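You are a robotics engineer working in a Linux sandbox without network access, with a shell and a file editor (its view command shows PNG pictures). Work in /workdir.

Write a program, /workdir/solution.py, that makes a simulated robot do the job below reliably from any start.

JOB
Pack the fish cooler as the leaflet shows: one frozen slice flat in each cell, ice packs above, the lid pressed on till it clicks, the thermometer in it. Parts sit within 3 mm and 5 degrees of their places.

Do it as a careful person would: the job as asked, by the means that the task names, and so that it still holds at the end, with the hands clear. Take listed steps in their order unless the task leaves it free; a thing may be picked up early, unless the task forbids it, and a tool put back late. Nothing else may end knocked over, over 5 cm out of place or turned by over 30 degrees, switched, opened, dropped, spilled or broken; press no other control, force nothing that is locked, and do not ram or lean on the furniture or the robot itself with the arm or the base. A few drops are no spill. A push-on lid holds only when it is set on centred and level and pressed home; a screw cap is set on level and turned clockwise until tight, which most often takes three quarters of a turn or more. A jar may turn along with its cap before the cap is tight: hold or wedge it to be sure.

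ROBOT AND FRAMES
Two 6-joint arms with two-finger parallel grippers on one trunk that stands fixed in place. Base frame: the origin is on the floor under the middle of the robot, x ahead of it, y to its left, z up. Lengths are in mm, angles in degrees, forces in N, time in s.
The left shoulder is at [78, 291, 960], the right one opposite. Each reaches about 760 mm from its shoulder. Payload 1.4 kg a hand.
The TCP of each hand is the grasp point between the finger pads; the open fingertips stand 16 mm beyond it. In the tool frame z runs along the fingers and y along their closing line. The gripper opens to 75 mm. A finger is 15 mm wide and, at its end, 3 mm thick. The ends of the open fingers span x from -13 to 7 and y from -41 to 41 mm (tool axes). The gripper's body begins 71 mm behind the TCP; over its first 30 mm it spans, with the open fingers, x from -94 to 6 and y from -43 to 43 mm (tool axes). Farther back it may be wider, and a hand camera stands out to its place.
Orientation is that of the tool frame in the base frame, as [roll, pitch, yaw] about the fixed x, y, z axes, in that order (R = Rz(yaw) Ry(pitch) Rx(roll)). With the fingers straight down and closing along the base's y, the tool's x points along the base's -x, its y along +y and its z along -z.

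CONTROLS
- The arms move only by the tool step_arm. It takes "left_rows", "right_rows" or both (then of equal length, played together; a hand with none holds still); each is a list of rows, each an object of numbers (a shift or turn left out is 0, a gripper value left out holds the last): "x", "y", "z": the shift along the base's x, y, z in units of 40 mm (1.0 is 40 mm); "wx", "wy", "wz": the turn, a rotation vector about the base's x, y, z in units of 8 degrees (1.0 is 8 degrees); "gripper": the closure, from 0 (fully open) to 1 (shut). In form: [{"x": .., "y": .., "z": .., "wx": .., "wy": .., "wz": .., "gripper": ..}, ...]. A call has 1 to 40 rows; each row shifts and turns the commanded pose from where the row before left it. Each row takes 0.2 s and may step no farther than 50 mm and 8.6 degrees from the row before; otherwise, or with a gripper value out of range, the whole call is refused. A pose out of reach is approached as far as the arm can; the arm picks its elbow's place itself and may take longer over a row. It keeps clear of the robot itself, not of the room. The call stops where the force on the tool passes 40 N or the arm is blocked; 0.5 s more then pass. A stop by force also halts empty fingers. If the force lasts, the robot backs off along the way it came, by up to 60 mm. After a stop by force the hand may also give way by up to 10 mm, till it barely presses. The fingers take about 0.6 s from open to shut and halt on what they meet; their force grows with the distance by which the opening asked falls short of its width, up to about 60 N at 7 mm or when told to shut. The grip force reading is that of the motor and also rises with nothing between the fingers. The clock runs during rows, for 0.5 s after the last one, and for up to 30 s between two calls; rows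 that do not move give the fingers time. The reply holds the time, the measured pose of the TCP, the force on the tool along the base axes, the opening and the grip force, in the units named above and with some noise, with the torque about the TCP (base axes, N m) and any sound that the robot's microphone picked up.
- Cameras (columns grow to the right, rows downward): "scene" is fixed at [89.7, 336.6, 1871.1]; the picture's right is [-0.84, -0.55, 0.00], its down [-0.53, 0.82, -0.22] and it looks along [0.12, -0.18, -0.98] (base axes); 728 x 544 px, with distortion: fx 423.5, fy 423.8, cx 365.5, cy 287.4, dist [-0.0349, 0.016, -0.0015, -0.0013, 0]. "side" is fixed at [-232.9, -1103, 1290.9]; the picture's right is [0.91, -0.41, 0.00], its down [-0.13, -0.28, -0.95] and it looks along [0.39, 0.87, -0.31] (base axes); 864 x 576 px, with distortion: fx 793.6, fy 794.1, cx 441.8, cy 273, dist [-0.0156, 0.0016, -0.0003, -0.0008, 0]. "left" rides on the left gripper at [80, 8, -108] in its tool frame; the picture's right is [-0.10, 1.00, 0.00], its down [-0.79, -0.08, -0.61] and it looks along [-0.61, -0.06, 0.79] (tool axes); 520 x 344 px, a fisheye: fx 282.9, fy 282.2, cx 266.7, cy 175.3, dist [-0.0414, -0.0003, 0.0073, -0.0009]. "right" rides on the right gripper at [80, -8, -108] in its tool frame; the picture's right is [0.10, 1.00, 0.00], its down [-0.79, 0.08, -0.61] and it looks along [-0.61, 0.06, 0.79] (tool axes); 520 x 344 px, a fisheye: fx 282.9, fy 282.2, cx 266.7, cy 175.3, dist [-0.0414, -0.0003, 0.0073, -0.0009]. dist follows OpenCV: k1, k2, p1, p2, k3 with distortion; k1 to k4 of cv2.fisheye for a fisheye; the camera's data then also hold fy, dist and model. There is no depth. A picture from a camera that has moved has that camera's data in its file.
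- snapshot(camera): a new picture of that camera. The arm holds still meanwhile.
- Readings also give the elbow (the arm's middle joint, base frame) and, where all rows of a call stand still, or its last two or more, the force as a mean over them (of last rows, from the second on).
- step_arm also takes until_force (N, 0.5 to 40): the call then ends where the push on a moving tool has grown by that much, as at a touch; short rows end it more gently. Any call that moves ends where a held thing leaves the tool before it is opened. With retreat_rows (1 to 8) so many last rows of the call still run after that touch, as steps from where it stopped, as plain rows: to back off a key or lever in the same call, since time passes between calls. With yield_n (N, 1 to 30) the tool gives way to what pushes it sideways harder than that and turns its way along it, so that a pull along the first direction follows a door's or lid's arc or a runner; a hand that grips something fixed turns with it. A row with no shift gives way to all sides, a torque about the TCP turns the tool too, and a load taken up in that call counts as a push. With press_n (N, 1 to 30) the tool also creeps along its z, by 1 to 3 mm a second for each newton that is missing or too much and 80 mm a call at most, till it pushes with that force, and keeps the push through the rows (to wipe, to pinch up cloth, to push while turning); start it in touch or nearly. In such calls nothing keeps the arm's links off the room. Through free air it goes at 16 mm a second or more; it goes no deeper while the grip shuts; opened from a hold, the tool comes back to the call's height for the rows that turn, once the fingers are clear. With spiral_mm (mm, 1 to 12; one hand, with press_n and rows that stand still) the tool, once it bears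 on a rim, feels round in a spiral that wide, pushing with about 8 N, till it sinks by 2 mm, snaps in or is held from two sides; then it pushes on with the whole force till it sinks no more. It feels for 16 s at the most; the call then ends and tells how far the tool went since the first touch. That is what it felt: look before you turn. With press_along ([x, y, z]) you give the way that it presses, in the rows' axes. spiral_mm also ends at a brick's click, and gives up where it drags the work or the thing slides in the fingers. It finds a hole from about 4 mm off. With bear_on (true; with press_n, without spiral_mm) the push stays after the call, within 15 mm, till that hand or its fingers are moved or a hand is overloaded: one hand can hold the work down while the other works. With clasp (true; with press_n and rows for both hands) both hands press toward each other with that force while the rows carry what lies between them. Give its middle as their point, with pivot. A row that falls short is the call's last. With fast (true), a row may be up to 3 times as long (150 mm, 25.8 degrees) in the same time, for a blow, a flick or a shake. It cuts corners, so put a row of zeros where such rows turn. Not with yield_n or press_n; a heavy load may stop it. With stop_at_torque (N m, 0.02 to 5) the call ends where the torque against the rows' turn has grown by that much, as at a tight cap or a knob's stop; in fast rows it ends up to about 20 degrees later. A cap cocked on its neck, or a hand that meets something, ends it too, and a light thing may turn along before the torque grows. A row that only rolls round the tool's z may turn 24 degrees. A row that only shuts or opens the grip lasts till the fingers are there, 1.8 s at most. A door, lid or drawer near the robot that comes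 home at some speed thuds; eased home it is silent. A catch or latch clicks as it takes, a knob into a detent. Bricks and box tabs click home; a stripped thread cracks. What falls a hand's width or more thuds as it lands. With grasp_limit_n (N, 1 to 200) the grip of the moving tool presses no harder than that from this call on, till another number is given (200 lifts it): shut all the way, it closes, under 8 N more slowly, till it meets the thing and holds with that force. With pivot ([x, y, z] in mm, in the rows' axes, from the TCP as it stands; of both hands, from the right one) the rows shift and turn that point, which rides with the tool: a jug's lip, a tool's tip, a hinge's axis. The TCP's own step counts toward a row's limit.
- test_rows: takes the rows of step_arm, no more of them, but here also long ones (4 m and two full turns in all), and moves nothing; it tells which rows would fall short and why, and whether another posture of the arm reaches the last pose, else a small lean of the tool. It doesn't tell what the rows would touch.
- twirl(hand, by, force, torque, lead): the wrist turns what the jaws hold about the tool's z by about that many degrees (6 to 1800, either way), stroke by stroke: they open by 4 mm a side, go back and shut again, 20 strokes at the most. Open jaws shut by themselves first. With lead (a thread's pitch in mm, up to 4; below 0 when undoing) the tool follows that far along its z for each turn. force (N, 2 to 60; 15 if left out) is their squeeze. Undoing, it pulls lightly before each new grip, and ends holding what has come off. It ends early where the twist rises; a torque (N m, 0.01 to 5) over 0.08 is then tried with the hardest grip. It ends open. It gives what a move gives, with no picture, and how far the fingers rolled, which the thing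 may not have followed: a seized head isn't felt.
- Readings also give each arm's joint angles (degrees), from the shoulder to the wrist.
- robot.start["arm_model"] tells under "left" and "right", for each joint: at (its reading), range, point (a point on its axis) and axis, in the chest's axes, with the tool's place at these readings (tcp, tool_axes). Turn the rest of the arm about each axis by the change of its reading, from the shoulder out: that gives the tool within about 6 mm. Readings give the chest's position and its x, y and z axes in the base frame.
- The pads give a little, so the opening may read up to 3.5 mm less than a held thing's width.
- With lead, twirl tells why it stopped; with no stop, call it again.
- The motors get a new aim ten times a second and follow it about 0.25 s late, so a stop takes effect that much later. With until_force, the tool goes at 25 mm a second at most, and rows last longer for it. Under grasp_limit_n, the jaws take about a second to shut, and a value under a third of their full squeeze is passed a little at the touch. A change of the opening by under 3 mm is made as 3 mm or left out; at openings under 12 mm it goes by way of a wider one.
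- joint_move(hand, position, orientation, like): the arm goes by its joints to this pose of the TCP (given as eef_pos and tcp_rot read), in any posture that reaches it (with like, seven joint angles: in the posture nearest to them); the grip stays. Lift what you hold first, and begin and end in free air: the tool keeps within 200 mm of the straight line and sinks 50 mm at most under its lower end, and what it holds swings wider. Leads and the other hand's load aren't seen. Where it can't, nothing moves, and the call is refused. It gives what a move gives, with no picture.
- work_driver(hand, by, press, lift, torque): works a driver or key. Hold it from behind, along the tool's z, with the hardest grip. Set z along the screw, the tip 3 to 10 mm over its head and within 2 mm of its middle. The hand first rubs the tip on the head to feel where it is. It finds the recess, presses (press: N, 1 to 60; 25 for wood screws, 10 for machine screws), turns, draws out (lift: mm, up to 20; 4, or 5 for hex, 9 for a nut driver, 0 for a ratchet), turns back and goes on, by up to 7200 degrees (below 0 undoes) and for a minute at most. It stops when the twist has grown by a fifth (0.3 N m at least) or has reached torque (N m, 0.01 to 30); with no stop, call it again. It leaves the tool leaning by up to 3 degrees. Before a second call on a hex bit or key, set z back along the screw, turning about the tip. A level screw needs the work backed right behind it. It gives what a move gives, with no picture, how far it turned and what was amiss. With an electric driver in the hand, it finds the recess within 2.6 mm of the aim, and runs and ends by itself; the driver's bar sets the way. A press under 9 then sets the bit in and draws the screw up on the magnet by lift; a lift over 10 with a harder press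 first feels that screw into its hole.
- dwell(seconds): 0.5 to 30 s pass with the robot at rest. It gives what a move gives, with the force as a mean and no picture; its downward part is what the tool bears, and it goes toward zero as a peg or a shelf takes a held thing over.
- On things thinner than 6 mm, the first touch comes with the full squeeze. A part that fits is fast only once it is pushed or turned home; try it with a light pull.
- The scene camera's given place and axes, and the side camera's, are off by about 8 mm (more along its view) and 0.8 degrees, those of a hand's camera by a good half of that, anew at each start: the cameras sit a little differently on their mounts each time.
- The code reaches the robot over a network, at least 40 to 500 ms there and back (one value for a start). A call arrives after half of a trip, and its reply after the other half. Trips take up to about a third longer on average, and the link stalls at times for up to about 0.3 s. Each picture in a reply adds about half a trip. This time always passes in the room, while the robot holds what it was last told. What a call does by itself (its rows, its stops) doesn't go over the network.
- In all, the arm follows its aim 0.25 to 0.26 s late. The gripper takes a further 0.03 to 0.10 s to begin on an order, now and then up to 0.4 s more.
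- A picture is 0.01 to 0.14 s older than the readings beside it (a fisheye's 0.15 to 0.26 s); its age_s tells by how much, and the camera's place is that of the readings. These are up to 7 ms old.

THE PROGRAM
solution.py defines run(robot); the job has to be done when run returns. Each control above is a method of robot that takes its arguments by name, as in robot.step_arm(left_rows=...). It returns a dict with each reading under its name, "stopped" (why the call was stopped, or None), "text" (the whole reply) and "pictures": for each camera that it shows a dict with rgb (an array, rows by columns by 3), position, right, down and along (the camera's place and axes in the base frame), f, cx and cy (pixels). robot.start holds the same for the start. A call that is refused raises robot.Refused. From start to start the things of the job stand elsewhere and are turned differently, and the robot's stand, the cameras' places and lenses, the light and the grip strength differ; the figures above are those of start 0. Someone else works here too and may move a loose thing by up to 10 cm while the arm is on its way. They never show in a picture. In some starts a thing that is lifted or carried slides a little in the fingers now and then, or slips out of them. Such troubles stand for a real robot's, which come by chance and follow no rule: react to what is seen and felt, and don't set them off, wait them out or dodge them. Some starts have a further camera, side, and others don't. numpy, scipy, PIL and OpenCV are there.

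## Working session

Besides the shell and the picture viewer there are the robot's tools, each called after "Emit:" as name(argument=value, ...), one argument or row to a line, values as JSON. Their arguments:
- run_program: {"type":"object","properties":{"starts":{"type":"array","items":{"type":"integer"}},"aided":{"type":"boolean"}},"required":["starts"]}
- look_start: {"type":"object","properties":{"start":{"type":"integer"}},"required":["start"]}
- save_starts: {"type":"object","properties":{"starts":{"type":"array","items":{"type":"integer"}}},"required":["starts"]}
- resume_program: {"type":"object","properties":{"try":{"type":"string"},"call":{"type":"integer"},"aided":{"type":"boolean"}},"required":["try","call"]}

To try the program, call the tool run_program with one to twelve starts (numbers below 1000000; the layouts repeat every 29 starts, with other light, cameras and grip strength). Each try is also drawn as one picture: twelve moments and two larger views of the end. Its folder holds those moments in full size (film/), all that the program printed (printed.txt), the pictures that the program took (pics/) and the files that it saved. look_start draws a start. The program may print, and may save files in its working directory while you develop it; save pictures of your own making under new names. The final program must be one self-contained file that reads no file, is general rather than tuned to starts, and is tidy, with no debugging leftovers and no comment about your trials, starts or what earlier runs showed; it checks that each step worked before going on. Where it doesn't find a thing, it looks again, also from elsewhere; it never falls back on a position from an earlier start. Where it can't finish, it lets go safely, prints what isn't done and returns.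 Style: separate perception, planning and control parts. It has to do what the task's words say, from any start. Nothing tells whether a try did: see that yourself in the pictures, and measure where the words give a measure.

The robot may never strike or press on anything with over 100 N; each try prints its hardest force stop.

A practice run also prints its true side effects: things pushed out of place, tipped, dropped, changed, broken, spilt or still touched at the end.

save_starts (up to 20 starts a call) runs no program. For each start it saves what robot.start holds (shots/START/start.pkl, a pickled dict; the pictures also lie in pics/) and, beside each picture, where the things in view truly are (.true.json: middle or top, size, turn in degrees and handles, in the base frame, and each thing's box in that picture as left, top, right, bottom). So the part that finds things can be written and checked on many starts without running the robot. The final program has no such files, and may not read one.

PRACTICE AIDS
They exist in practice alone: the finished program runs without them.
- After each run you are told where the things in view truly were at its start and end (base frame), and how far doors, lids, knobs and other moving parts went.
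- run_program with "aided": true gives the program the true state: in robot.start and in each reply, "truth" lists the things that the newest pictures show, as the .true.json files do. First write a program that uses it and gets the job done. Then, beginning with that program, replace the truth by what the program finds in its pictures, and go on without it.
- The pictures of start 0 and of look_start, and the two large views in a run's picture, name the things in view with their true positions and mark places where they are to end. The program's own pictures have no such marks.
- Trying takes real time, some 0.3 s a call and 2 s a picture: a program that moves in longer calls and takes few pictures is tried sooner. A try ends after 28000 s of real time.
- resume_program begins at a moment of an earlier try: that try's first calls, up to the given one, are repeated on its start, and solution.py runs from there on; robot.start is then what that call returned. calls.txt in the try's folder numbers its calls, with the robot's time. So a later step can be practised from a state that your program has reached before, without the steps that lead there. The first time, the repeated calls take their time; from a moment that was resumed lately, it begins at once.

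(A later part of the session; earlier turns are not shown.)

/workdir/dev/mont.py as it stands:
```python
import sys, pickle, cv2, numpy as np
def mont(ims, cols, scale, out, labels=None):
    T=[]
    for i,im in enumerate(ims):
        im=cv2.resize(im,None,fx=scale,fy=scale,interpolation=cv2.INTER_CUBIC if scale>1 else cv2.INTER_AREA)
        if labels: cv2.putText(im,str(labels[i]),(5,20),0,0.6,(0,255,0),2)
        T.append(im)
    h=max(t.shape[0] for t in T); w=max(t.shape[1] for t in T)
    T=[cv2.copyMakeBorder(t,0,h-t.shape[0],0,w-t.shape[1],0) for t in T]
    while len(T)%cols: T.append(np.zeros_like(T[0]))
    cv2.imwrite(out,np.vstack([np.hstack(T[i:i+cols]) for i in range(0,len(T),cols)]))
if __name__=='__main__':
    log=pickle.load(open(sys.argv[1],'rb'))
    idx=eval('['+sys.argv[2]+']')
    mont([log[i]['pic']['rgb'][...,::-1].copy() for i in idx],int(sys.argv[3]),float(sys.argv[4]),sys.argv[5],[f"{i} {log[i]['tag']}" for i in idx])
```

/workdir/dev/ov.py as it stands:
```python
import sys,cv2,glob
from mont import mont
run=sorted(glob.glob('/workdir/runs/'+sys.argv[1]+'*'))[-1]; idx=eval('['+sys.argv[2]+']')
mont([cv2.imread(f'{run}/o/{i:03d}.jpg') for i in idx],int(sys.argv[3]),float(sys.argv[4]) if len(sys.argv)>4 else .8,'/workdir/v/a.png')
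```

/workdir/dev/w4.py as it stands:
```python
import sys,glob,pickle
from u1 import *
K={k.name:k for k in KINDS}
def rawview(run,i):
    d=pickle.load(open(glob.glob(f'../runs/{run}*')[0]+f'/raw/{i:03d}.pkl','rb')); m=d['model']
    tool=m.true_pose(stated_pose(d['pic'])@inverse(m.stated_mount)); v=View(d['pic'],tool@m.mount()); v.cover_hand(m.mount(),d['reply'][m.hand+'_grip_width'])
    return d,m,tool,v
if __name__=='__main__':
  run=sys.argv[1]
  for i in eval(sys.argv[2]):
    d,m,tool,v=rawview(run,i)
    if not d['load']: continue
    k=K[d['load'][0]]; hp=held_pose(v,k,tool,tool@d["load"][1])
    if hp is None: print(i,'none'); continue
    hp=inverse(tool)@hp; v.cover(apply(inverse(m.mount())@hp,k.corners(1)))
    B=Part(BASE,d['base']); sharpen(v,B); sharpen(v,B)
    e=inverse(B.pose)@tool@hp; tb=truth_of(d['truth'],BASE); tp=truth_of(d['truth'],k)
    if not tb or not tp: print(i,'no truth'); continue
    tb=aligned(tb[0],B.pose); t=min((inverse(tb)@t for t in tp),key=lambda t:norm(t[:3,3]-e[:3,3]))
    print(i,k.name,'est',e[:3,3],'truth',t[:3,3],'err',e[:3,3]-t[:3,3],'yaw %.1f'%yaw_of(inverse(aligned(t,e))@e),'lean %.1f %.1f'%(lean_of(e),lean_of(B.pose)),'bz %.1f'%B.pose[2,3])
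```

```bash
cd /workdir/runs/015_start0; grep -nE "MOVE|SEAT|SETBACK|STATE" log.txt | cut -c1-220
```

```text
44:[45/134s] STATE 45 
45:[45/134s] MOVE None
46:[45/134s] STATE 45 long divider
47:[45/134s] MOVE long divider left tilt 0 cost 2.0 (308.1 466.2 744.0 y90.8 l0.0) -> (0.0 0.0 12.0 y180.0 l0.0) seat 0
86:[96/221s] STATE 96 long divider
91:[99/225s]   SEAT long divider [0. 0.] [-0.8 -0.2  0.  -0.   0.  -0.3] truth [-1.  0.  0.  0.]
92:[99/225s] STATE 99 cross divider
93:[99/225s] MOVE cross divider left tilt 0 cost 1.5 (272.8 510.5 744.0 y90.7 l0.0) -> (-38.5 0.0 12.0 y-90.0 l0.0) seat 0
120:[147/308s] STATE 147 cross divider
125:[150/312s]   SEAT cross divider [-38.5   0. ] [-1.   0.1  0.  -0.   0.  -0.2] truth [-1.  -0.5  0.   0. ]
126:[150/312s] MOVE cross divider left tilt 0 cost 1.5 (232.9 511.0 744.0 y90.9 l0.0) -> (38.5 0.0 12.0 y-90.0 l0.0) seat 1
151:[196/390s] STATE 196 cross divider
156:[199/394s]   SEAT cross divider [38.5  0. ] [-0.6 -0.1  0.   0.   0.   0. ] truth [ 0.  -0.5  0.   0. ]
157:[199/394s] STATE 199 slice
158:[199/394s] MOVE slice left tilt 10 cost 0.3 (334.6 -47.8 744.0 y175.9 l0.0) -> (-76.7 -37.6 12.0 y90.0 l0.0) seat 0
186:[243/464s] STATE 243 slice
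191:[246/468s]   SEAT slice [-76.7 -37.6] [ 0.6 -1.4 -0.  -0.   0.  -0.7] truth [ 0.6 -1.7  0.  -1. ]
192:[246/468s] MOVE slice left tilt 15 cost 0.8 (342.3 -140.5 744.0 y9.8 l0.0) -> (0.0 -37.6 12.0 y-90.0 l0.0) seat 2
220:[280/525s] STATE 280 slice
225:[283/528s]   SEAT slice [  0.  -37.6] [ 1.  -0.1 -0.  -0.   0.   1.2] truth [1.6 0.  0.  1. ]
226:[283/528s] MOVE slice left tilt 0 cost 1.6 (251.6 -54.9 744.0 y12.8 l0.0) -> (0.0 37.6 12.0 y-90.0 l0.0) seat 3
254:[317/584s] STATE 317 slice
259:[320/588s]   SEAT slice [ 0.  37.6] [ 1.6 -1.6 -0.   0.   0.   0.5] truth [ 1.4 -2.   0.   0. ]
263:[322/590s]   SEAT slice [ 0.  37.6] [ 1.6 -1.6 -0.   0.   0.   0.3] truth [ 1.4 -2.   0.   0. ]
271:[349/633s] STATE 349 slice
276:[352/637s]   SEAT slice [ 0.  37.6] [ 0.3 -0.5 -0.  -0.  -0.   0.5] truth [0.4 0.  0.  0. ]
277:[352/637s] MOVE slice left tilt 4 cost 2.5 (259.3 -147.8 744.0 y-1.2 l0.0) -> (76.7 37.6 12.0 y-90.0 l0.0) seat 5
305:[388/698s] STATE 388 slice
310:[391/701s]   SEAT slice [76.7 37.6] [ 1.4  0.7 -0.   0.  -0.  -0.2] truth [1.4 0.7 0.  0. ]
311:[391/701s] MOVE slice right tilt 20 cost 1.0 (350.6 -233.2 744.0 y1.5 l0.0) -> (-76.7 37.6 12.0 y-90.0 l0.0) seat 1
339:[436/775s] STATE 436 slice
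344:[439/778s]   SEAT slice [-76.7  37.6] [ 0.8  0.3  0.  -0.   0.1 -0.3] truth [1.4 0.3 0.  0. ]
345:[439/778s] MOVE slice right tilt 0 cost 2.5 (260.5 -262.6 744.0 y30.3 l0.0) -> (283.2 -137.0 744.0 y40.0 l0.0) seat None
361:[466/827s] STATE 466 slice
362:[466/827s] MOVE slice left tilt 10 cost 1.8 (283.2 -137.0 744.0 y40.0 l0.0) -> (76.7 -37.6 12.0 y90.0 l0.0) seat 4
372:[475/847s] SETBACK the left hand was stopped (out of reach)
373:[476/850s] STATE 476 slice
374:[476/850s] MOVE slice left tilt 15 cost 1.9 (275.3 -140.9 746.9 y39.6 l0.2) -> (76.7 -37.6 12.0 y90.0 l0.0) seat 4
402:[519/921s] STATE 519 slice
407:[522/925s]   SEAT slice [ 76.7 -37.6] [-1.8  0.7  0.1 -0.  -0.  -0.1] truth [-1.4  0.7  0.   0. ]
408:[522/925s] STATE 522 ice pack
409:[522/925s] MOVE ice pack left tilt 15 cost 0.2 (464.9 -37.0 744.0 y4.8 l0.0) -> (0.0 0.0 36.0 y-90.0 l0.0) seat 1
434:[558/981s] SETBACK the cooler is not under the hand
452:[579/1014s] STATE 579 ice pack
457:[582/1018s]   SEAT ice pack [0. 0.] [ 0.7  0.2  0.1  0.  -0.1  0. ] truth [0. 0. 0. 0.]
458:[582/1018s] MOVE ice pack left tilt 38 cost 2.8 (472.6 -129.0 744.0 y4.9 l0.0) -> (76.7 0.0 36.0 y-90.0 l0.0) seat 2
470:[596/1044s] SETBACK the left hand was stopped (stopped in row 5 (left hand): the held thing left the tool; the commanded pose is now the measured one)
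471:[597/1048s] SETBACK the ice pack has slipped out of the fingers
472:[597/1048s] STATE 597 ice pack
479:[605/1069s] MOVE ice pack left tilt 30 cost 1.8 (465.3 -120.7 744.0 y175.5 l0.0) -> (76.7 0.0 36.0 y90.0 l0.0) seat 2
507:[648/1141s] STATE 648 ice pack
512:[651/1144s]   SEAT ice pack [76.7  0. ] [-0.2  0.6 -0.2 -0.   0.  -1.1] truth [ 0.3  0.6  0.  -1. ]
513:[651/1144s] MOVE ice pack right tilt 22 cost 1.2 (480.3 -222.0 744.0 y5.1 l0.0) -> (-76.7 0.0 36.0 y-90.0 l0.0) seat 0
520:[657/1157s] SETBACK the ice pack is not under the hand
521:[658/1161s] STATE 658 ice pack
522:[658/1161s] MOVE ice pack right tilt 30 cost 1.8 (479.3 -220.5 743.2 y4.9 l0.1) -> (-76.7 0.0 36.0 y-90.0 l0.0) seat 0
527:[660/1163s] SETBACK the ice pack does not lie as expected
528:[660/1163s] STATE 660 ice pack
529:[660/1163s] MOVE ice pack right tilt 38 cost 2.8 (447.6 -151.3 742.4 y2.9 l0.0) -> (-76.7 0.0 36.0 y-90.0 l0.0) seat 0
550:[685/1204s] SETBACK the ice pack is held up above its place
561:[698/1224s] SETBACK the ice pack is held up above its place
```

```bash
cd /workdir/runs/015_start0; sed -n 345,565p log.txt | cut -c1-200
```

```text
[439/778s] MOVE slice right tilt 0 cost 2.5 (260.5 -262.6 744.0 y30.3 l0.0) -> (283.2 -137.0 744.0 y40.0 l0.0) seat None
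[440/783s]    grip 66 -> 66.1 0.0
[442/787s] PIC 70 right take_hold
[442/787s]    refit slice m43/48/48 s0.5 (262.2 -261.4 743.8 y30.2 l0.0) d[ 2.   0.2 -0.2 -0.  -0.  -0. ]
[444/791s]    settle 1 [-0.3  0.7  0.5 -0.2 -0.1 -0.1] lag 0.4 
[445/791s] PIC 71 right take_hold
[445/791s]    refit slice m46/48/48 s0.5 (262.6 -260.9 743.8 y30.1 l0.0) d[ 0.6  0.3 -0.  -0.  -0.  -0.1]
[446/793s]    settle 1 [ 0.5  0.3 -1.  -0.2 -0.1  0. ] lag 0.8 
[449/798s]    lower 3 [ 1.2  0.7 -0.2  0.1 -0.2 -0.1] lag 1.8 [-0.3, 0.1, 0.2]
[451/801s]    settle 2 [-0.1  0.4  0.8 -0.1 -0.1 -0.1] lag 0.9 
[452/803s]    grip 0 -> 49.0 16.1
[455/809s] PIC 72 right put_down
[455/809s]    load m36/36/48 s0.5 [ 0.7 -0.  -0.1 -0.  -0.3  0. ]
[458/814s]    settle 3 [ 0.4  0.4  1.   0.3 -0.1 -0. ] lag -0.4 
[464/823s]    lower 6 [ 0.9  0.3 -4.3 -0.  -0.2 -0. ] lag 14.5 [-1.1, -0.2, 9.6]
[465/824s]    grip 61 -> 61.0 0.1
[466/827s] STATE 466 slice
[466/827s] MOVE slice left tilt 10 cost 1.8 (283.2 -137.0 744.0 y40.0 l0.0) -> (76.7 -37.6 12.0 y90.0 l0.0) seat 4
[468/834s]    grip 66 -> 66.0 0.1
[470/840s] PIC 73 left take_hold
[470/840s]    refit slice m22/48/48 s1.6 NONE
[470/840s]    refit slice m48/48/48 s1.3 (276.3 -140.0 746.3 y39.6 l0.1) d[ 1.5  0.1  2.3  0.   0.1 -0.4]
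[472/844s]    settle 1 [-0.6 -0.2  0.4  0.2 -0.1  0.1] lag 2.7 
[473/844s] PIC 74 left take_hold
[473/844s]    refit slice m45/48/48 s1.3 (275.3 -140.9 746.9 y39.6 l0.2) d[-1.3 -0.1  0.6 -0.   0.  -0. ]
[474/846s]    settle 1 [ 0.5 -0.4 -1.6  0.1 -0.1  0.2] lag 3.8 
[475/847s]    !! out of reach []
[475/847s] SETBACK the left hand was stopped (out of reach)
[476/850s] STATE 476 slice
[476/850s] MOVE slice left tilt 15 cost 1.9 (275.3 -140.9 746.9 y39.6 l0.2) -> (76.7 -37.6 12.0 y90.0 l0.0) seat 4
[476/850s]    grip 66 -> 66.0 0.1
[478/852s] PIC 75 left take_hold
[478/852s]    refit slice m48/48/48 s1.0 (277.1 -139.9 748.0 y39.7 l0.3) d[ 2.  -0.4  1.1 -0.   0.1  0.1]
[480/856s]    settle 1 [-0.   0.1  2.8 -0.3 -0.1 -0. ] lag 0.5 
[481/856s] PIC 76 left take_hold
[481/856s]    refit slice m48/48/48 s1.0 (276.0 -140.2 748.5 y39.4 l0.3) d[-1.   0.5  0.4 -0.   0.  -0.2]
[485/862s]    settle 4 [ 0.7 -0.3  1.4  0.  -0.2  0.1] lag -5.2 
[488/866s]    lower 3 [ 0.4 -0.8 -0.2 -0.1  0.   0.1] lag 0.4 [-0.2, 2.3, -0.9]
[491/871s]    settle 3 [-0.4  1.   0.   0.1  0.1 -0.2] lag 0.9 
[492/873s]    grip 0 -> 49.0 16.0
[495/884s] PIC 77 left place
[495/884s]    load m30/34/48 s0.8 [-0.6 -0.1  0.3  0.   0.6  0.7]
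[495/884s]    refit base m156/156/182 s3.0 (415.3 166.5 737.2 y90.6 l0.7) d[ 3.1  0.9 -4.2  0.1 -0.3  0.1]
[497/889s]    lower 1 [-0.2  0.3  1.2  0.2 -0.2 -0. ] lag -0.9 [0.5, 0.8, 0.1]
[497/889s]    settle 0 [-0.2  0.3  1.2  0.2 -0.2 -0. ] lag -0.9 
[498/889s] PIC 78 left place
[498/889s]    load m5/39/48 s1.3 [-0.  -0.   0.1  0.   0.5 -0.1]
[498/889s]    refit base m73/76/182 s2.5 (416.4 164.2 738.3 y90.3 l0.6) d[-2.2 -1.   1.1 -0.   0.1 -0.3]
[505/900s]    settle 7 [ 0.6 -0.3  1.3 -0.1 -0.2  0. ] lag -6.0 
[510/908s]    lower 5 [ 0.4  0.3  0.2  0.1 -0.  -0. ] lag -1.0 [-0.4, 1.1, -0.7]
[510/908s]    settle 0 [ 0.4  0.3  0.2  0.1 -0.  -0. ] lag -1.0 
[511/908s] PIC 79 left place
[511/908s]    load m32/34/48 s0.2 [ 0.  -0.1  0.   0.   0.2  0. ]
[511/908s]    refit base m67/68/182 s1.2 (417.7 164.7 738.5 y90.5 l0.7) d[ 0.5 -1.3  0.3 -0.  -0.1  0.2]
[515/914s]    settle 4 [-0.3  0.5  0.5 -0.1  0.1 -0. ] lag -3.5 
[517/917s]    lower 2 [-0.9 -0.1  0.8  0.   0.1 -0.1] lag -1.2 [0.3, 0.4, 0.1]
[518/919s]    grip 54 -> 53.4 0.0
[519/921s] STATE 519 slice
[520/923s]    grip 75 -> 75.0 0.2
[522/925s] PIC 80 left examine
[522/925s]    refit base m168/168/182 s0.6 (415.9 165.1 738.4 y90.4 l0.6) d[ 0.3  1.8 -0.2 -0.   0.1 -0.1]
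[522/925s]    refit slice m44/48/48 s0.8 (454.9 241.3 750.4 y-179.7 l0.6) d[-1.8  0.7  0.1 -0.  -0.  -0.1]
[522/925s]   SEAT slice [ 76.7 -37.6] [-1.8  0.7  0.1 -0.  -0.  -0.1] truth [-1.4  0.7  0.   0. ]
[522/925s] STATE 522 ice pack
[522/925s] MOVE ice pack left tilt 15 cost 0.2 (464.9 -37.0 744.0 y4.8 l0.0) -> (0.0 0.0 36.0 y-90.0 l0.0) seat 1
[523/928s]    grip 72 -> 72.0 0.1
[525/931s] PIC 81 left take_hold
[525/931s]    refit ice pack m86/86/86 s1.2 (463.5 -37.5 744.7 y4.7 l0.3) d[-1.4 -0.4  0.7 -0.   0.3 -0.1]
[526/934s]    settle 0 [ 0.8  1.  -1.   0.2  0.3 -0.2] lag -0.8 
[527/934s] PIC 82 left take_hold
[527/934s]    refit ice pack m86/86/86 s0.7 (464.2 -37.2 744.6 y4.7 l0.4) d[ 0.7  0.3 -0.1 -0.   0.1  0. ]
[528/936s]    settle 1 [-0.5 -0.3  0.5  0.  -0.1 -0.3] lag -2.1 
[532/942s]    lower 4 [ 0.2 -0.5  0.5 -0.  -0.2  0.2] lag 0.4 [-0.6, 0.1, 0.2]
[532/942s]    settle 0 [ 0.2 -0.5  0.5 -0.  -0.2  0.2] lag 0.4 
[533/944s]    grip 0 -> 55.8 29.5
[536/950s] PIC 83 left place
[536/950s]    load m60/60/86 s1.4 [-1.9  0.3 -0.3 -0.1 -0.   0.1]
[536/950s]    refit base m140/140/182 s1.0 (416.4 165.8 739.4 y90.6 l0.5) d[ 0.8 -0.5  1.  -0.1  0.2  0.2]
[538/954s]    lower 1 [ 1.4  0.9  0.9  0.1 -0.3  0.4] lag -6.0 [-4.3, 1.8, -1.4]
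[539/955s]    settle 1 [ 0.4 -0.6  1.4  0.1 -0.4 -0.1] lag -7.3 
[540/955s] PIC 84 left place
[540/955s]    load m55/59/86 s0.3 [-0.1  0.1  0.1  0.   0.   0.1]
[540/955s]    refit base m134/134/182 s0.5 (417.0 166.0 739.4 y90.7 l0.4) d[ 0.2 -0.6  0.  -0.  -0.   0.1]
[542/959s]    settle 2 [-0.4  0.2 -0.2 -0.  -0.   0. ] lag -6.1 
[550/971s]    lower 8 [-8.2  0.4 -0.5  0.  -0.1  0.3] lag 17.6 [-3.3, -0.6, 11.8]
[557/981s]    settle 7 [-1.6  0.8 -0.   0.1  0.3 -0.2] lag 18.7 
[558/981s] PIC 85 left place
[558/981s]    load m31/48/86 s2.1 [  5.6  -0.    0.9   0.1 -11.5  -0.1]
[558/981s]    refit base m67/126/182 s2.4 NONE
[558/981s] SETBACK the cooler is not under the hand
[560/985s] PIC 86 left place
[560/985s]    load m58/58/86 s0.4 [-0.2 -0.  -0.3 -0.  -0.4  0. ]
[560/985s]    refit base m136/136/182 s0.6 (415.2 166.5 739.2 y90.5 l0.5) d[ 0.5  1.8 -0.2  0.  -0.1 -0.1]
[562/989s]    lower 1 [-0.2  0.7 -0.6  0.  -0.1 -0. ] lag -3.6 [-2.2, 1.8, -1.3]
[562/989s]    settle 0 [-0.2  0.7 -0.6  0.  -0.1 -0. ] lag -3.6 
[563/989s] PIC 87 left place
[563/989s]    load m56/57/86 s0.4 [-0.1 -0.1  0.3 -0.   0.2 -0.1]
[563/989s]    refit base m130/130/182 s1.5 (416.1 164.5 739.4 y90.4 l0.4) d[-2.  -0.9  0.2 -0.  -0.  -0.2]
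[568/997s]    settle 5 [ 0.   0.1 -0.  -0.1  0.   0.2] lag -8.7 
[571/1002s]    lower 3 [-0.6 -0.1  0.8  0.2  0.1 -0.1] lag -3.5 [-1.6, -0.7, -1.2]
[571/1002s]    settle 0 [-0.6 -0.1  0.8  0.2  0.1 -0.1] lag -3.5 
[572/1002s] PIC 88 left place
[572/1002s]    load m58/58/86 s0.3 [ 0.3  0.   0.  -0.   0.1  0. ]
[572/1002s]    refit base m127/127/182 s0.8 (416.7 165.2 739.6 y90.6 l0.5) d[ 0.7 -0.6  0.2  0.   0.   0.2]
[573/1004s]    settle 1 [-0.5  0.2  0.  -0.2  0.   0.1] lag -3.7 
[577/1010s]    lower 4 [-0.7  0.4 -0.6 -0.1 -0.  -0. ] lag 0.2 [3.6, -0.7, 2.1]
[578/1012s]    grip 61 -> 60.8 0.0
[579/1014s] STATE 579 ice pack
[580/1015s]    grip 75 -> 74.7 0.0
[582/1018s] PIC 89 left examine
[582/1018s]    refit base m135/135/182 s0.4 (415.6 165.0 739.4 y90.5 l0.4) d[-0.2  1.1 -0.2 -0.1  0.1 -0.1]
[582/1018s]    refit ice pack m70/70/86 s0.6 (415.2 164.8 775.5 y-179.5 l0.5) d[ 0.7  0.2  0.1  0.  -0.1  0. ]
[582/1018s]   SEAT ice pack [0. 0.] [ 0.7  0.2  0.1  0.  -0.1  0. ] truth [0. 0. 0. 0.]
[582/1018s] MOVE ice pack left tilt 38 cost 2.8 (472.6 -129.0 744.0 y4.9 l0.0) -> (76.7 0.0 36.0 y-90.0 l0.0) seat 2
[583/1020s]    grip 72 -> 71.7 0.1
[585/1024s] PIC 90 left take_hold
[585/1024s]    refit ice pack m75/76/86 s1.1 (470.7 -129.2 745.0 y5.0 l0.3) d[-1.8  0.   1.  -0.   0.3  0.1]
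[586/1026s]    settle 0 [-0.4 -0.5 -1.4 -0.2  0.4  0. ] lag -1.8 
[587/1026s] PIC 91 left take_hold
[587/1026s]    refit ice pack m80/86/86 s1.4 (472.7 -129.0 745.1 y5.3 l0.4) d[ 1.9  0.   0.1 -0.   0.1  0.3]
[588/1029s]    settle 1 [ 0.9 -0.2 -1.4 -0.1  0.   0.3] lag -1.1 
[592/1035s]    lower 4 [-0.2  0.9 -0.5  0.2  0.  -0. ] lag 1.9 [1.5, -0.1, 0.1]
[593/1036s]    settle 1 [-0.3  0.6 -0.3  0.2  0.  -0. ] lag 2.1 
[594/1038s]    grip 0 -> 55.8 30.1
[596/1044s]    !! stopped in row 5 (left hand): the held thing left the tool; the commanded pose is now the measured one ['stopped in row 5 (left hand): the held thing left the tool; the commanded pos
[596/1044s] SETBACK the left hand was stopped (stopped in row 5 (left hand): the held thing left the tool; the commanded pose is now the measured one)
[597/1048s] SETBACK the ice pack has slipped out of the fingers
[597/1048s] STATE 597 ice pack
[599/1051s] PIC 92 left look_round
[599/1051s]    refit ice pack m24/58/86 s1.4 NONE
[599/1051s]    refit ice pack m23/23/86 s0.8 NONE
[599/1051s]    refit ice pack m21/21/86 s1.1 NONE
[602/1059s] PIC 93 scene overhead_views
[605/1069s] PIC 94 scene overhead_views
[605/1069s] MOVE ice pack left tilt 30 cost 1.8 (465.3 -120.7 744.0 y175.5 l0.0) -> (76.7 0.0 36.0 y90.0 l0.0) seat 2
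[606/1072s]    grip 72 -> 72.3 0.1
[608/1078s] PIC 95 left take_hold
[608/1078s]    refit ice pack m73/73/86 s1.3 (462.3 -120.2 745.2 y175.8 l0.2) d[ 3.1 -0.2  1.2  0.1 -0.2  0.3]
[610/1082s]    settle 1 [ 0.3 -0.   0.2 -0.3  0.1 -0.2] lag -3.3 
[611/1082s] PIC 96 left take_hold
[611/1082s]    refit ice pack m86/86/86 s1.7 (462.6 -122.1 745.5 y175.5 l0.4) d[-0.4  1.8  0.2  0.  -0.2 -0.2]
[612/1084s]    settle 1 [ 0.8 -0.4 -1.6  0.1 -0.   0.1] lag -2.2 
[617/1092s]    lower 5 [ 0.6 -0.3  2.4 -0.2 -0.1 -0.1] lag -0.3 [-1.3, 3.3, 0.6]
[620/1096s]    settle 3 [ 1.3 -1.9  3.8 -0.4 -0.3  0.1] lag -9.6 
[621/1098s]    grip 0 -> 55.6 29.8
[624/1104s] PIC 97 left place
[624/1104s]    load m54/62/86 s0.5 [-0.  -0.1  0.5  0.   0.  -0. ]
[624/1104s]    refit base m146/146/182 s0.6 (416.1 166.5 738.8 y90.9 l0.5) d[ 1.4 -0.5 -0.6  0.1  0.   0.4]
[626/1108s]    lower 1 [ 2.3  1.5 -0.1  0.1 -0.6  0.2] lag -10.1 [3.5, 0.1, -1.7]
[628/1111s]    settle 2 [-0.8 -0.3 -0.6  0.2  0.2  0.1] lag -8.2 
[629/1111s] PIC 98 left place
[629/1111s]    load m60/63/86 s0.9 [-0.8 -0.2 -0.5  0.1  0.3  0. ]
[629/1111s]    refit base m103/104/182 s1.2 (416.7 166.2 738.5 y90.9 l0.7) d[-0.3 -0.6 -0.4  0.2 -0.1 -0. ]
[632/1116s]    settle 3 [-0.  -0.4  0.3 -0.2 -0.  -0.1] lag -8.6 
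[635/1121s]    lower 3 [ 0.   0.3 -0.1  0.3 -0.  -0. ] lag -6.8 [1.0, 0.1, -2.1]
[635/1121s]    settle 0 [ 0.   0.3 -0.1  0.3 -0.  -0. ] lag -6.8 
[636/1121s] PIC 99 left place
[636/1121s]    load m39/58/86 s1.3 [-10.8   0.3  -0.6  -0.2  -1.5  -0.2]
[636/1121s]    refit base m60/88/182 s0.8 (416.8 165.3 738.7 y90.9 l0.7) d[-0.9 -0.1  0.2  0.  -0.   0. ]
[643/1132s]    settle 7 [-1.   0.3 -1.   0.   0.1  0. ] lag 4.3 
[646/1137s]    lower 3 [-0.4  0.5  0.5 -0.  -0.1 -0. ] lag 5.6 [2.3, 1.0, 0.8]
[647/1138s]    grip 61 -> 60.6 0.0
[648/1141s] STATE 648 ice pack
[649/1142s]    grip 75 -> 74.7 0.0
[651/1144s] PIC 100 left examine
[651/1144s]    refit base m166/167/182 s2.4 (408.1 166.4 738.1 y92.6 l0.7) d[ 1.2  8.6 -0.7 -0.  -0.1  1.7]
[651/1144s]    refit ice pack m71/71/86 s1.0 (405.3 242.3 774.2 y-178.5 l0.7) d[-0.2  0.6 -0.2 -0.   0.  -1.1]
[651/1144s]   SEAT ice pack [76.7  0. ] [-0.2  0.6 -0.2 -0.   0.  -1.1] truth [ 0.3  0.6  0.  -1. ]
[651/1144s] MOVE ice pack right tilt 22 cost 1.2 (480.3 -222.0 744.0 y5.1 l0.0) -> (-76.7 0.0 36.0 y-90.0 l0.0) seat 0
[653/1150s]    grip 72 -> 72.0 0.1
[655/1154s] PIC 101 right take_hold
[655/1154s]    refit ice pack m80/80/86 s0.8 (479.3 -220.5 743.2 y4.9 l0.1) d[-0.8  1.5 -0.8 -0.   0.1 -0.1]
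[656/1157s]    settle 0 [ 1.2 -0.6 -0.9  0.1  0.3  0. ] lag 1.6 
[657/1157s] PIC 102 right take_hold
[657/1157s]    refit ice pack m0/86/86 s0.0 NONE
[657/1157s] SETBACK the ice pack is not under the hand
[658/1161s] STATE 658 ice pack
[658/1161s] MOVE ice pack right tilt 30 cost 1.8 (479.3 -220.5 743.2 y4.9 l0.1) -> (-76.7 0.0 36.0 y-90.0 l0.0) seat 0
[658/1161s]    grip 72 -> 72.0 0.1
[660/1163s] PIC 103 right take_hold
[660/1163s]    refit ice pack m0/86/86 s0.0 NONE
[660/1163s]    refit ice pack m70/81/86 s0.6 (447.6 -151.3 742.4 y2.9 l0.0) d[ 0.3 -0.8 -0.8 -0.   0.  -1.1]
[660/1163s] SETBACK the ice pack does not lie as expected
[660/1163s] STATE 660 ice pack
[660/1163s] MOVE ice pack right tilt 38 cost 2.8 (447.6 -151.3 742.4 y2.9 l0.0) -> (-76.7 0.0 36.0 y-90.0 l0.0) seat 0
[660/1163s]    grip 72 -> 72.0 0.1
[662/1166s] PIC 104 right take_hold
[662/1166s]    refit ice pack m74/74/86 s1.4 (442.6 -151.3 743.4 y2.8 l0.0) d[-5.   0.3  1.   0.   0.  -0.1]
[663/1169s]    settle 0 [-0.8 -0.5 -1.8 -0.2  0.4  0.1] lag 2.2 
[664/1169s] PIC 105 right take_hold
[664/1169s]    refit ice pack m83/86/86 s1.0 (442.6 -152.0 743.7 y2.7 l0.1) d[ 0.  -0.8  0.3  0.  -0.1 -0.1]
[665/1171s]    settle 1 [-0.6 -0.2 -0.5 -0.1  0.1 -0. ] lag 1.9 
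[668/1175s]    lower 3 [-1.4 -0.5 -0.1 -0.1  0.2 -0. ] lag 0.7 [-0.6, 1.2, 0.3]
[671/1180s]    settle 3 [ 0.8  0.4  0.9  0.1 -0.2 -0. ] lag -0.3 
[672/1182s]    grip 0 -> 55.8 29.2
[675/1188s] PIC 106 right place
[675/1188s]    load m36/53/86 s1.1 [ 3.7  0.7  0.2 -0.5 -0.5  0.5]
[675/1188s]    refit base m135/138/182 s3.0 (406.3 165.5 742.5 y92.3 l0.6) d[-0.8  1.9  4.4 -0.1  0.  -0.2]
[679/1195s]    lower 3 [0.7 1.2 1.5 0.1 0.1 0.1] lag -5.0 [0.3, 1.0, -0.9]
[680/1197s]    settle 1 [0.4 0.7 1.3 0.1 0.1 0.1] lag -6.1 
[681/1197s] PIC 107 right place
[681/1197s]    load m24/60/86 s0.5 [-0.3 -0.3 -0.3  0.2 -0.8  0.1]
[681/1197s]    refit base m65/96/182 s0.5 (406.2 166.0 742.5 y92.3 l0.5) d[ 0.5  0.1 -0.  -0.1  0.  -0. ]
[683/1200s]    settle 2 [ 0.  -0.1  1.  -0.1 -0.1 -0. ] lag -7.7 
[685/1204s]    lower 2 [ -0.8  -1.5 -14.   -0.3   0.4  -0.4] lag 7.2 [2.1, 4.9, 3.5]
[685/1204s] SETBACK the ice pack is held up above its place
[687/1206s] PIC 108 right place
[687/1206s]    load m28/61/86 s0.7 [-0.1 -0.1 -0.9  0.2  2.1  0.1]
[687/1206s]    refit base m137/141/182 s0.2 (406.4 165.7 742.4 y92.3 l0.6) d[-0.3 -0.2 -0.1  0.1  0.  -0. ]
[688/1209s]    lower 0 [ 0.1  2.6  4.9  1.1 -0.7  0.3] lag -15.2 [0.1, 1.8, -0.6]
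[694/1218s]    settle 6 [-0.1  0.   1.5  0.2 -0.1 -0.2] lag -8.5 
[695/1218s] PIC 109 right place
[695/1218s]    load m29/58/86 s1.1 [ 0.3 -0.2 -0.1  0.1 -0.  -0.2]
[695/1218s]    refit base m66/97/182 s0.4 (406.6 165.8 742.3 y92.3 l0.6) d[ 0.1 -0.3 -0.1  0.1 -0.  -0. ]
[695/1218s]    settle 0 [-0.1  0.2 -0.5  0.1 -0.1 -0. ] lag -8.5 
[698/1224s]    lower 3 [ -1.9  -1.7 -10.1  -0.6   0.9  -0.3] lag 13.0 [0.1, 0.5, 4.7]
[698/1224s] SETBACK the ice pack is held up above its place
[698/1224s] END cpu 46
```

```bash
cd /workdir/dev; python3 ov.py 015_start0 84,85,98,99,107,109 2 1.0
```

```text
(no output)
```

View /workdir/v/a.png

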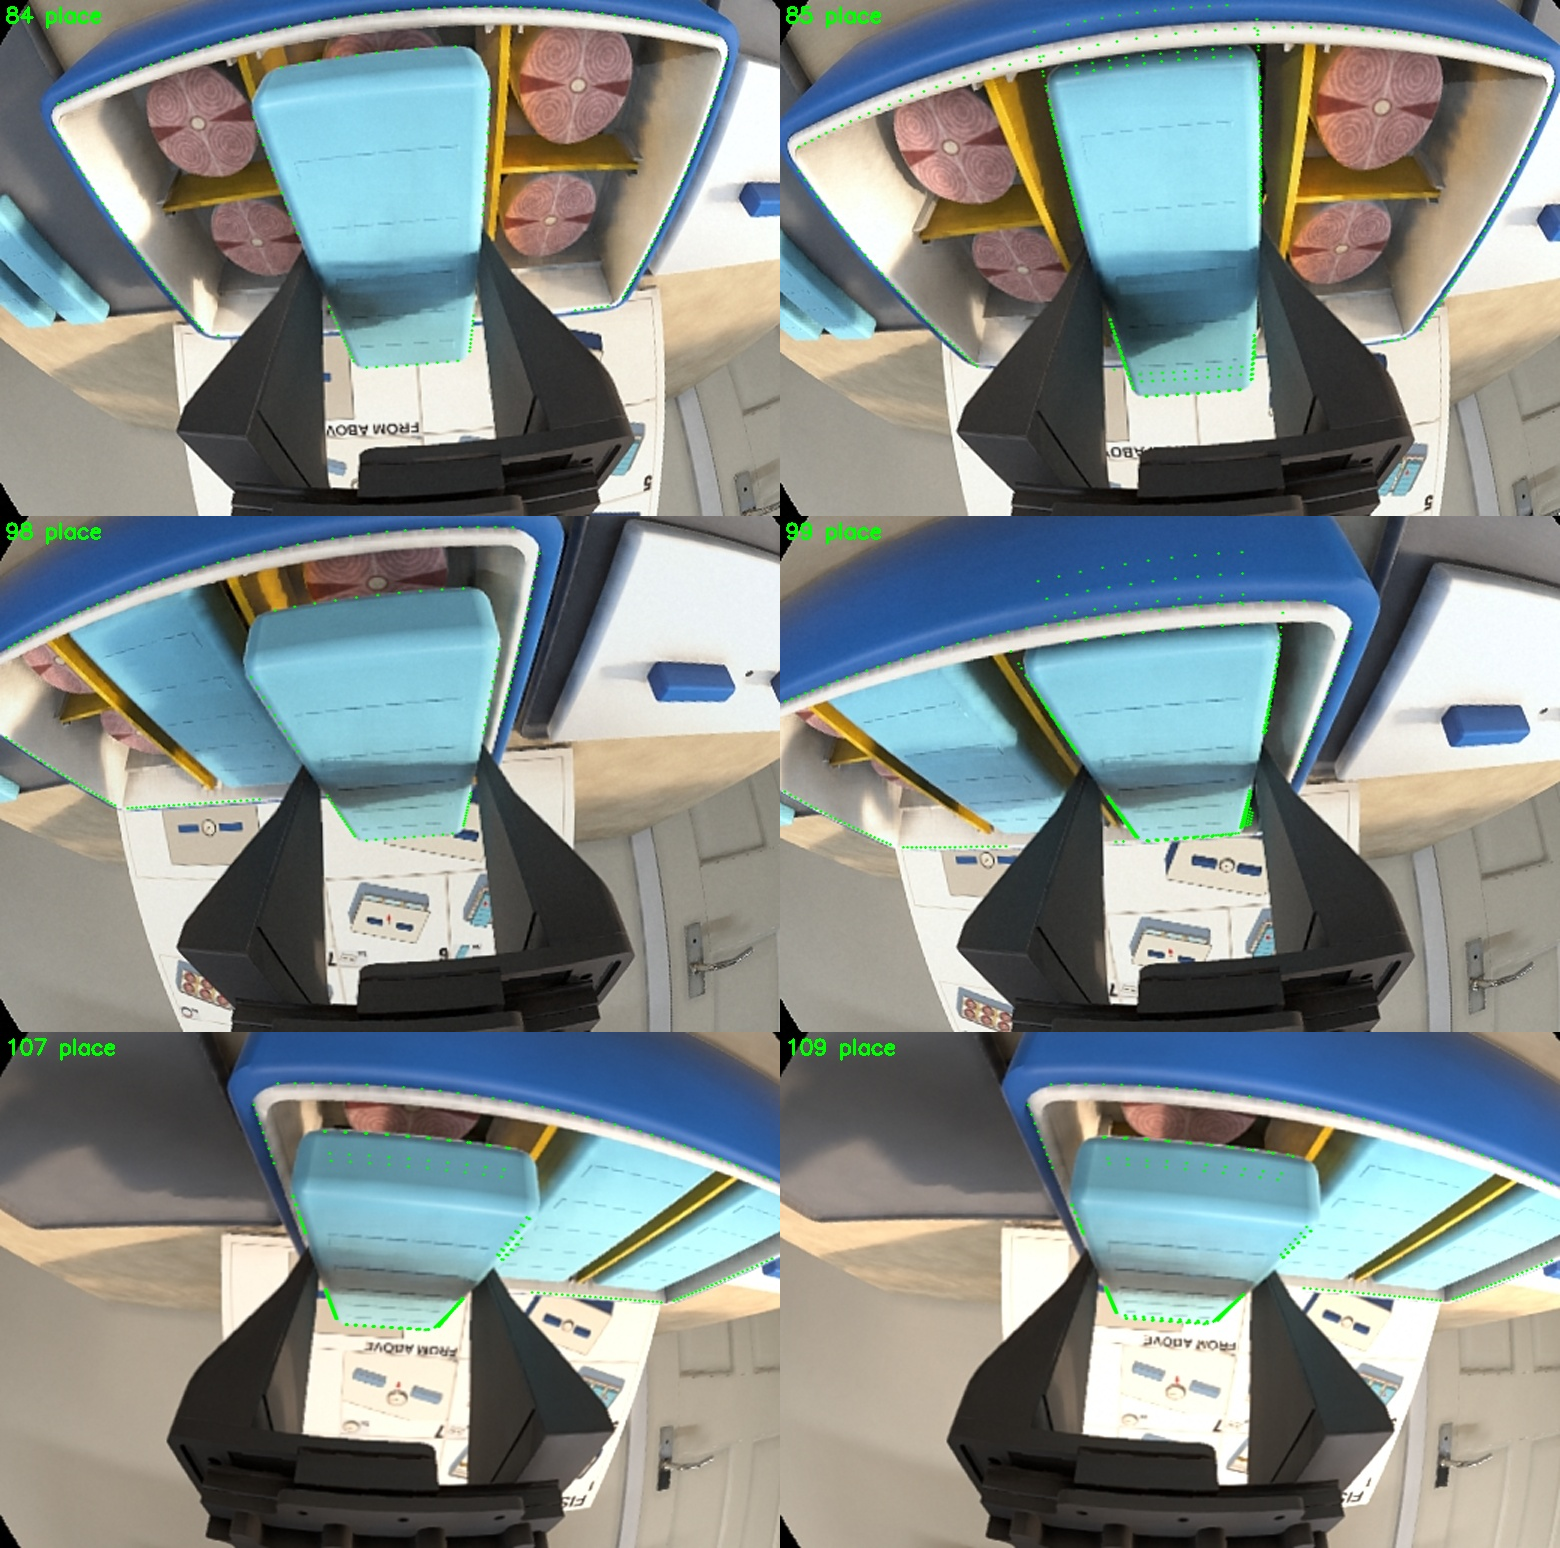

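```bash
cd /workdir/dev; python3 w4.py 015_start0 "range(30,110)"; cat u1.py | head -30
```

```text
30 cross divider est [-38.5   1.4  67.2] truth [-38.   1.  63.] err [-0.5  0.4  4.2] yaw -0.1 lean 0.6 0.4 bz 739.8
34 cross divider est [160.9 -18.9 130.4] truth [161. -19. 132.] err [-0.1  0.1 -1.6] yaw -0.5 lean 1.1 0.8 bz 737.6
35 cross divider est [37.6  2.4 65.8] truth [38.  3. 65.] err [-0.4 -0.6  0.8] yaw -0.2 lean 0.1 0.5 bz 739.0
39 slice est [-159.9   41.   154.5] truth [-159.   43.  154.] err [-0.9 -2.   0.5] yaw -0.1 lean 1.1 0.4 bz 739.3
40 slice est [-76.2 -36.2  68. ] truth [-75. -34.  70.] err [-1.2 -2.2 -2. ] yaw 0.3 lean 0.1 0.5 bz 739.7
41 slice est [-75.6 -36.   19.3] truth [-75. -35.  21.] err [-0.6 -1.  -1.7] yaw 0.3 lean 0.4 0.5 bz 740.2
45 slice est [ -2.9  40.2 120.2] truth [ -2.  43. 122.] err [-0.9 -2.8 -1.8] yaw -1.8 lean 0.2 0.4 bz 739.1
46 slice est [  1.1 -37.4  67.7] truth [  1. -35.  70.] err [ 0.1 -2.4 -2.3] yaw -1.2 lean 0.2 0.4 bz 739.1
47 slice est [  1.1 -36.8  18.8] truth [  2. -34.  21.] err [-0.9 -2.8 -2.2] yaw -0.8 lean 0.1 0.6 bz 740.0
51 slice est [  0.3  60.9 126.3] truth [  1.  63. 128.] err [-0.7 -2.1 -1.7] yaw -1.3 lean 0.3 0.6 bz 739.3
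52 slice est [ 0.1 38.7 68.3] truth [ 1. 41. 70.] err [-0.9 -2.3 -1.7] yaw -0.7 lean 0.8 0.5 bz 739.4
53 slice est [ 0.4 37.5 18.4] truth [ 1. 39. 21.] err [-0.6 -1.5 -2.6] yaw -0.6 lean 0.8 0.5 bz 740.0
60 slice est [161.1   6.  146.7] truth [161.   9. 149.] err [ 0.1 -3.  -2.3] yaw 0.7 lean 1.3 0.7 bz 737.4
61 slice est [78.  39.5 66.9] truth [78. 42. 69.] err [-0.  -2.5 -2.1] yaw 0.0 lean 0.1 0.5 bz 738.8
62 slice est [76.  36.3 20.8] truth [76. 39. 24.] err [-0.  -2.7 -3.2] yaw -0.1 lean 0.2 0.8 bz 739.2
66 slice est [-160.7   37.2  153.6] truth [-159.   37.  152.] err [-1.7  0.2  1.6] yaw -0.6 lean 0.2 0.2 bz 740.0
67 slice est [-78.3  37.6  66. ] truth [-77.  38.  65.] err [-1.3 -0.4  1. ] yaw 0.1 lean 0.7 0.5 bz 741.2
68 slice est [-77.1  38.4  21. ] truth [-76.  38.  20.] err [-1.1  0.4  1. ] yaw 0.2 lean 1.5 0.6 bz 741.0
72 slice est [-298.5  133.9   38.8] truth [-300.  134.   40.] err [ 1.5 -0.1 -1.2] yaw 0.4 lean 1.0 0.5 bz 741.4
77 slice est [156.5  31.7 159.5] truth [154.  31. 163.] err [ 2.5  0.7 -3.5] yaw 0.4 lean 1.1 0.5 bz 741.4
78 slice est [ 78.9 -36.5  66.4] truth [ 78. -36.  66.] err [ 0.9 -0.5  0.4] yaw 0.4 lean 0.2 0.6 bz 738.6
79 slice est [ 75.9 -36.5  20.1] truth [ 75. -36.  20.] err [ 0.9 -0.5  0.1] yaw -0.2 lean 0.3 0.7 bz 738.6
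83 ice pack est [ -1.2  18.2 121.8] truth [ -2.  18. 121.] err [0.8 0.2 0.8] yaw -0.5 lean 1.3 0.5 bz 739.4
84 ice pack est [-0.   0.8 68.8] truth [ 0.  0. 69.] err [-0.   0.8 -0.2] yaw 0.1 lean 0.5 0.4 bz 739.4
85 ice pack est [-1.2 -7.8 44.6] truth [ 1. -5. 46.] err [-2.2 -2.8 -1.4] yaw -0.9 lean 11.8 0.4 bz 739.4
86 ice pack est [ 39.4  20.4 168.6] truth [ 39.  22. 169.] err [ 0.4 -1.6 -0.4] yaw -0.7 lean 0.6 0.5 bz 739.2
87 ice pack est [ 1.5  0.5 70.7] truth [ 1.  2. 71.] err [ 0.5 -1.5 -0.3] yaw 0.1 lean 0.4 0.4 bz 739.4
88 ice pack est [-1.1 -0.8 43. ] truth [-1.  1. 43.] err [-0.1 -1.8 -0. ] yaw -0.0 lean 0.2 0.5 bz 739.6
import pickle,json,time,sys
from main import *
np.set_printoptions(precision=1,suppress=True,linewidth=200)
def truth_of(T,kind):
    key={'slice':'slice','ice pack':'ice pack'}.get(kind.name,kind.name)
    out=[]
    for t in T:
        if key in t['name']:
            yaw=t['yaw']+(90 if kind in(SLICE,ICE) else 0)
            out.append(level(t['centre'][0],t['centre'][1],t['centre'][2]-kind.size[2]/2,yaw))
    return out
if __name__=='__main__':
  for s in range(int(sys.argv[1]),int(sys.argv[2])):
    st=pickle.load(open(f'../shots/{s}/start.pkl','rb')); T=json.load(open(f'../shots/{s}/pics/000_scene.true.json'))['things']
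    v=View(st['pictures']['scene']); t0=time.time(); o=''
    for kind in KINDS:
        tr=truth_of(T,kind)
        c=detect(v,kind,(150,720,-450,750),3,kind.rests_on,kind.count+2)
        o+=f' |{kind.name[:3]}{len(tr)} '
        for sc,p in c:
            q,f=fit_part(v,kind,p,(4,4,3,.5,.5,30 if kind is SLICE else 3),3)
            d=min([apart(q,t) for t in tr]+[999])
            o+=f'{"" if d<32 else "X"}{int(sc*100)}/{int(100*f.matched[0]/max(1,f.in_view[0]))} '
    print(s,f'{time.time()-t0:.0f}s',o)Traceback (most recent call last):
  File "/workdir/dev/w4.py", line 11, in <module>
    d,m,tool,v=rawview(run,i)
               ~~~~~~~^^^^^^^
  File "/workdir/dev/w4.py", line 6, in rawview
    tool=m.true_pose(stated_pose(d['pic'])@inverse(m.stated_mount)); v=View(d['pic'],tool@m.mount()); v.cover_hand(m.mount(),d['reply'][m.hand+'_grip_width'])
         ^^^^^^^^^^^
AttributeError: 'NoneType' object has no attribute 'true_pose'
```

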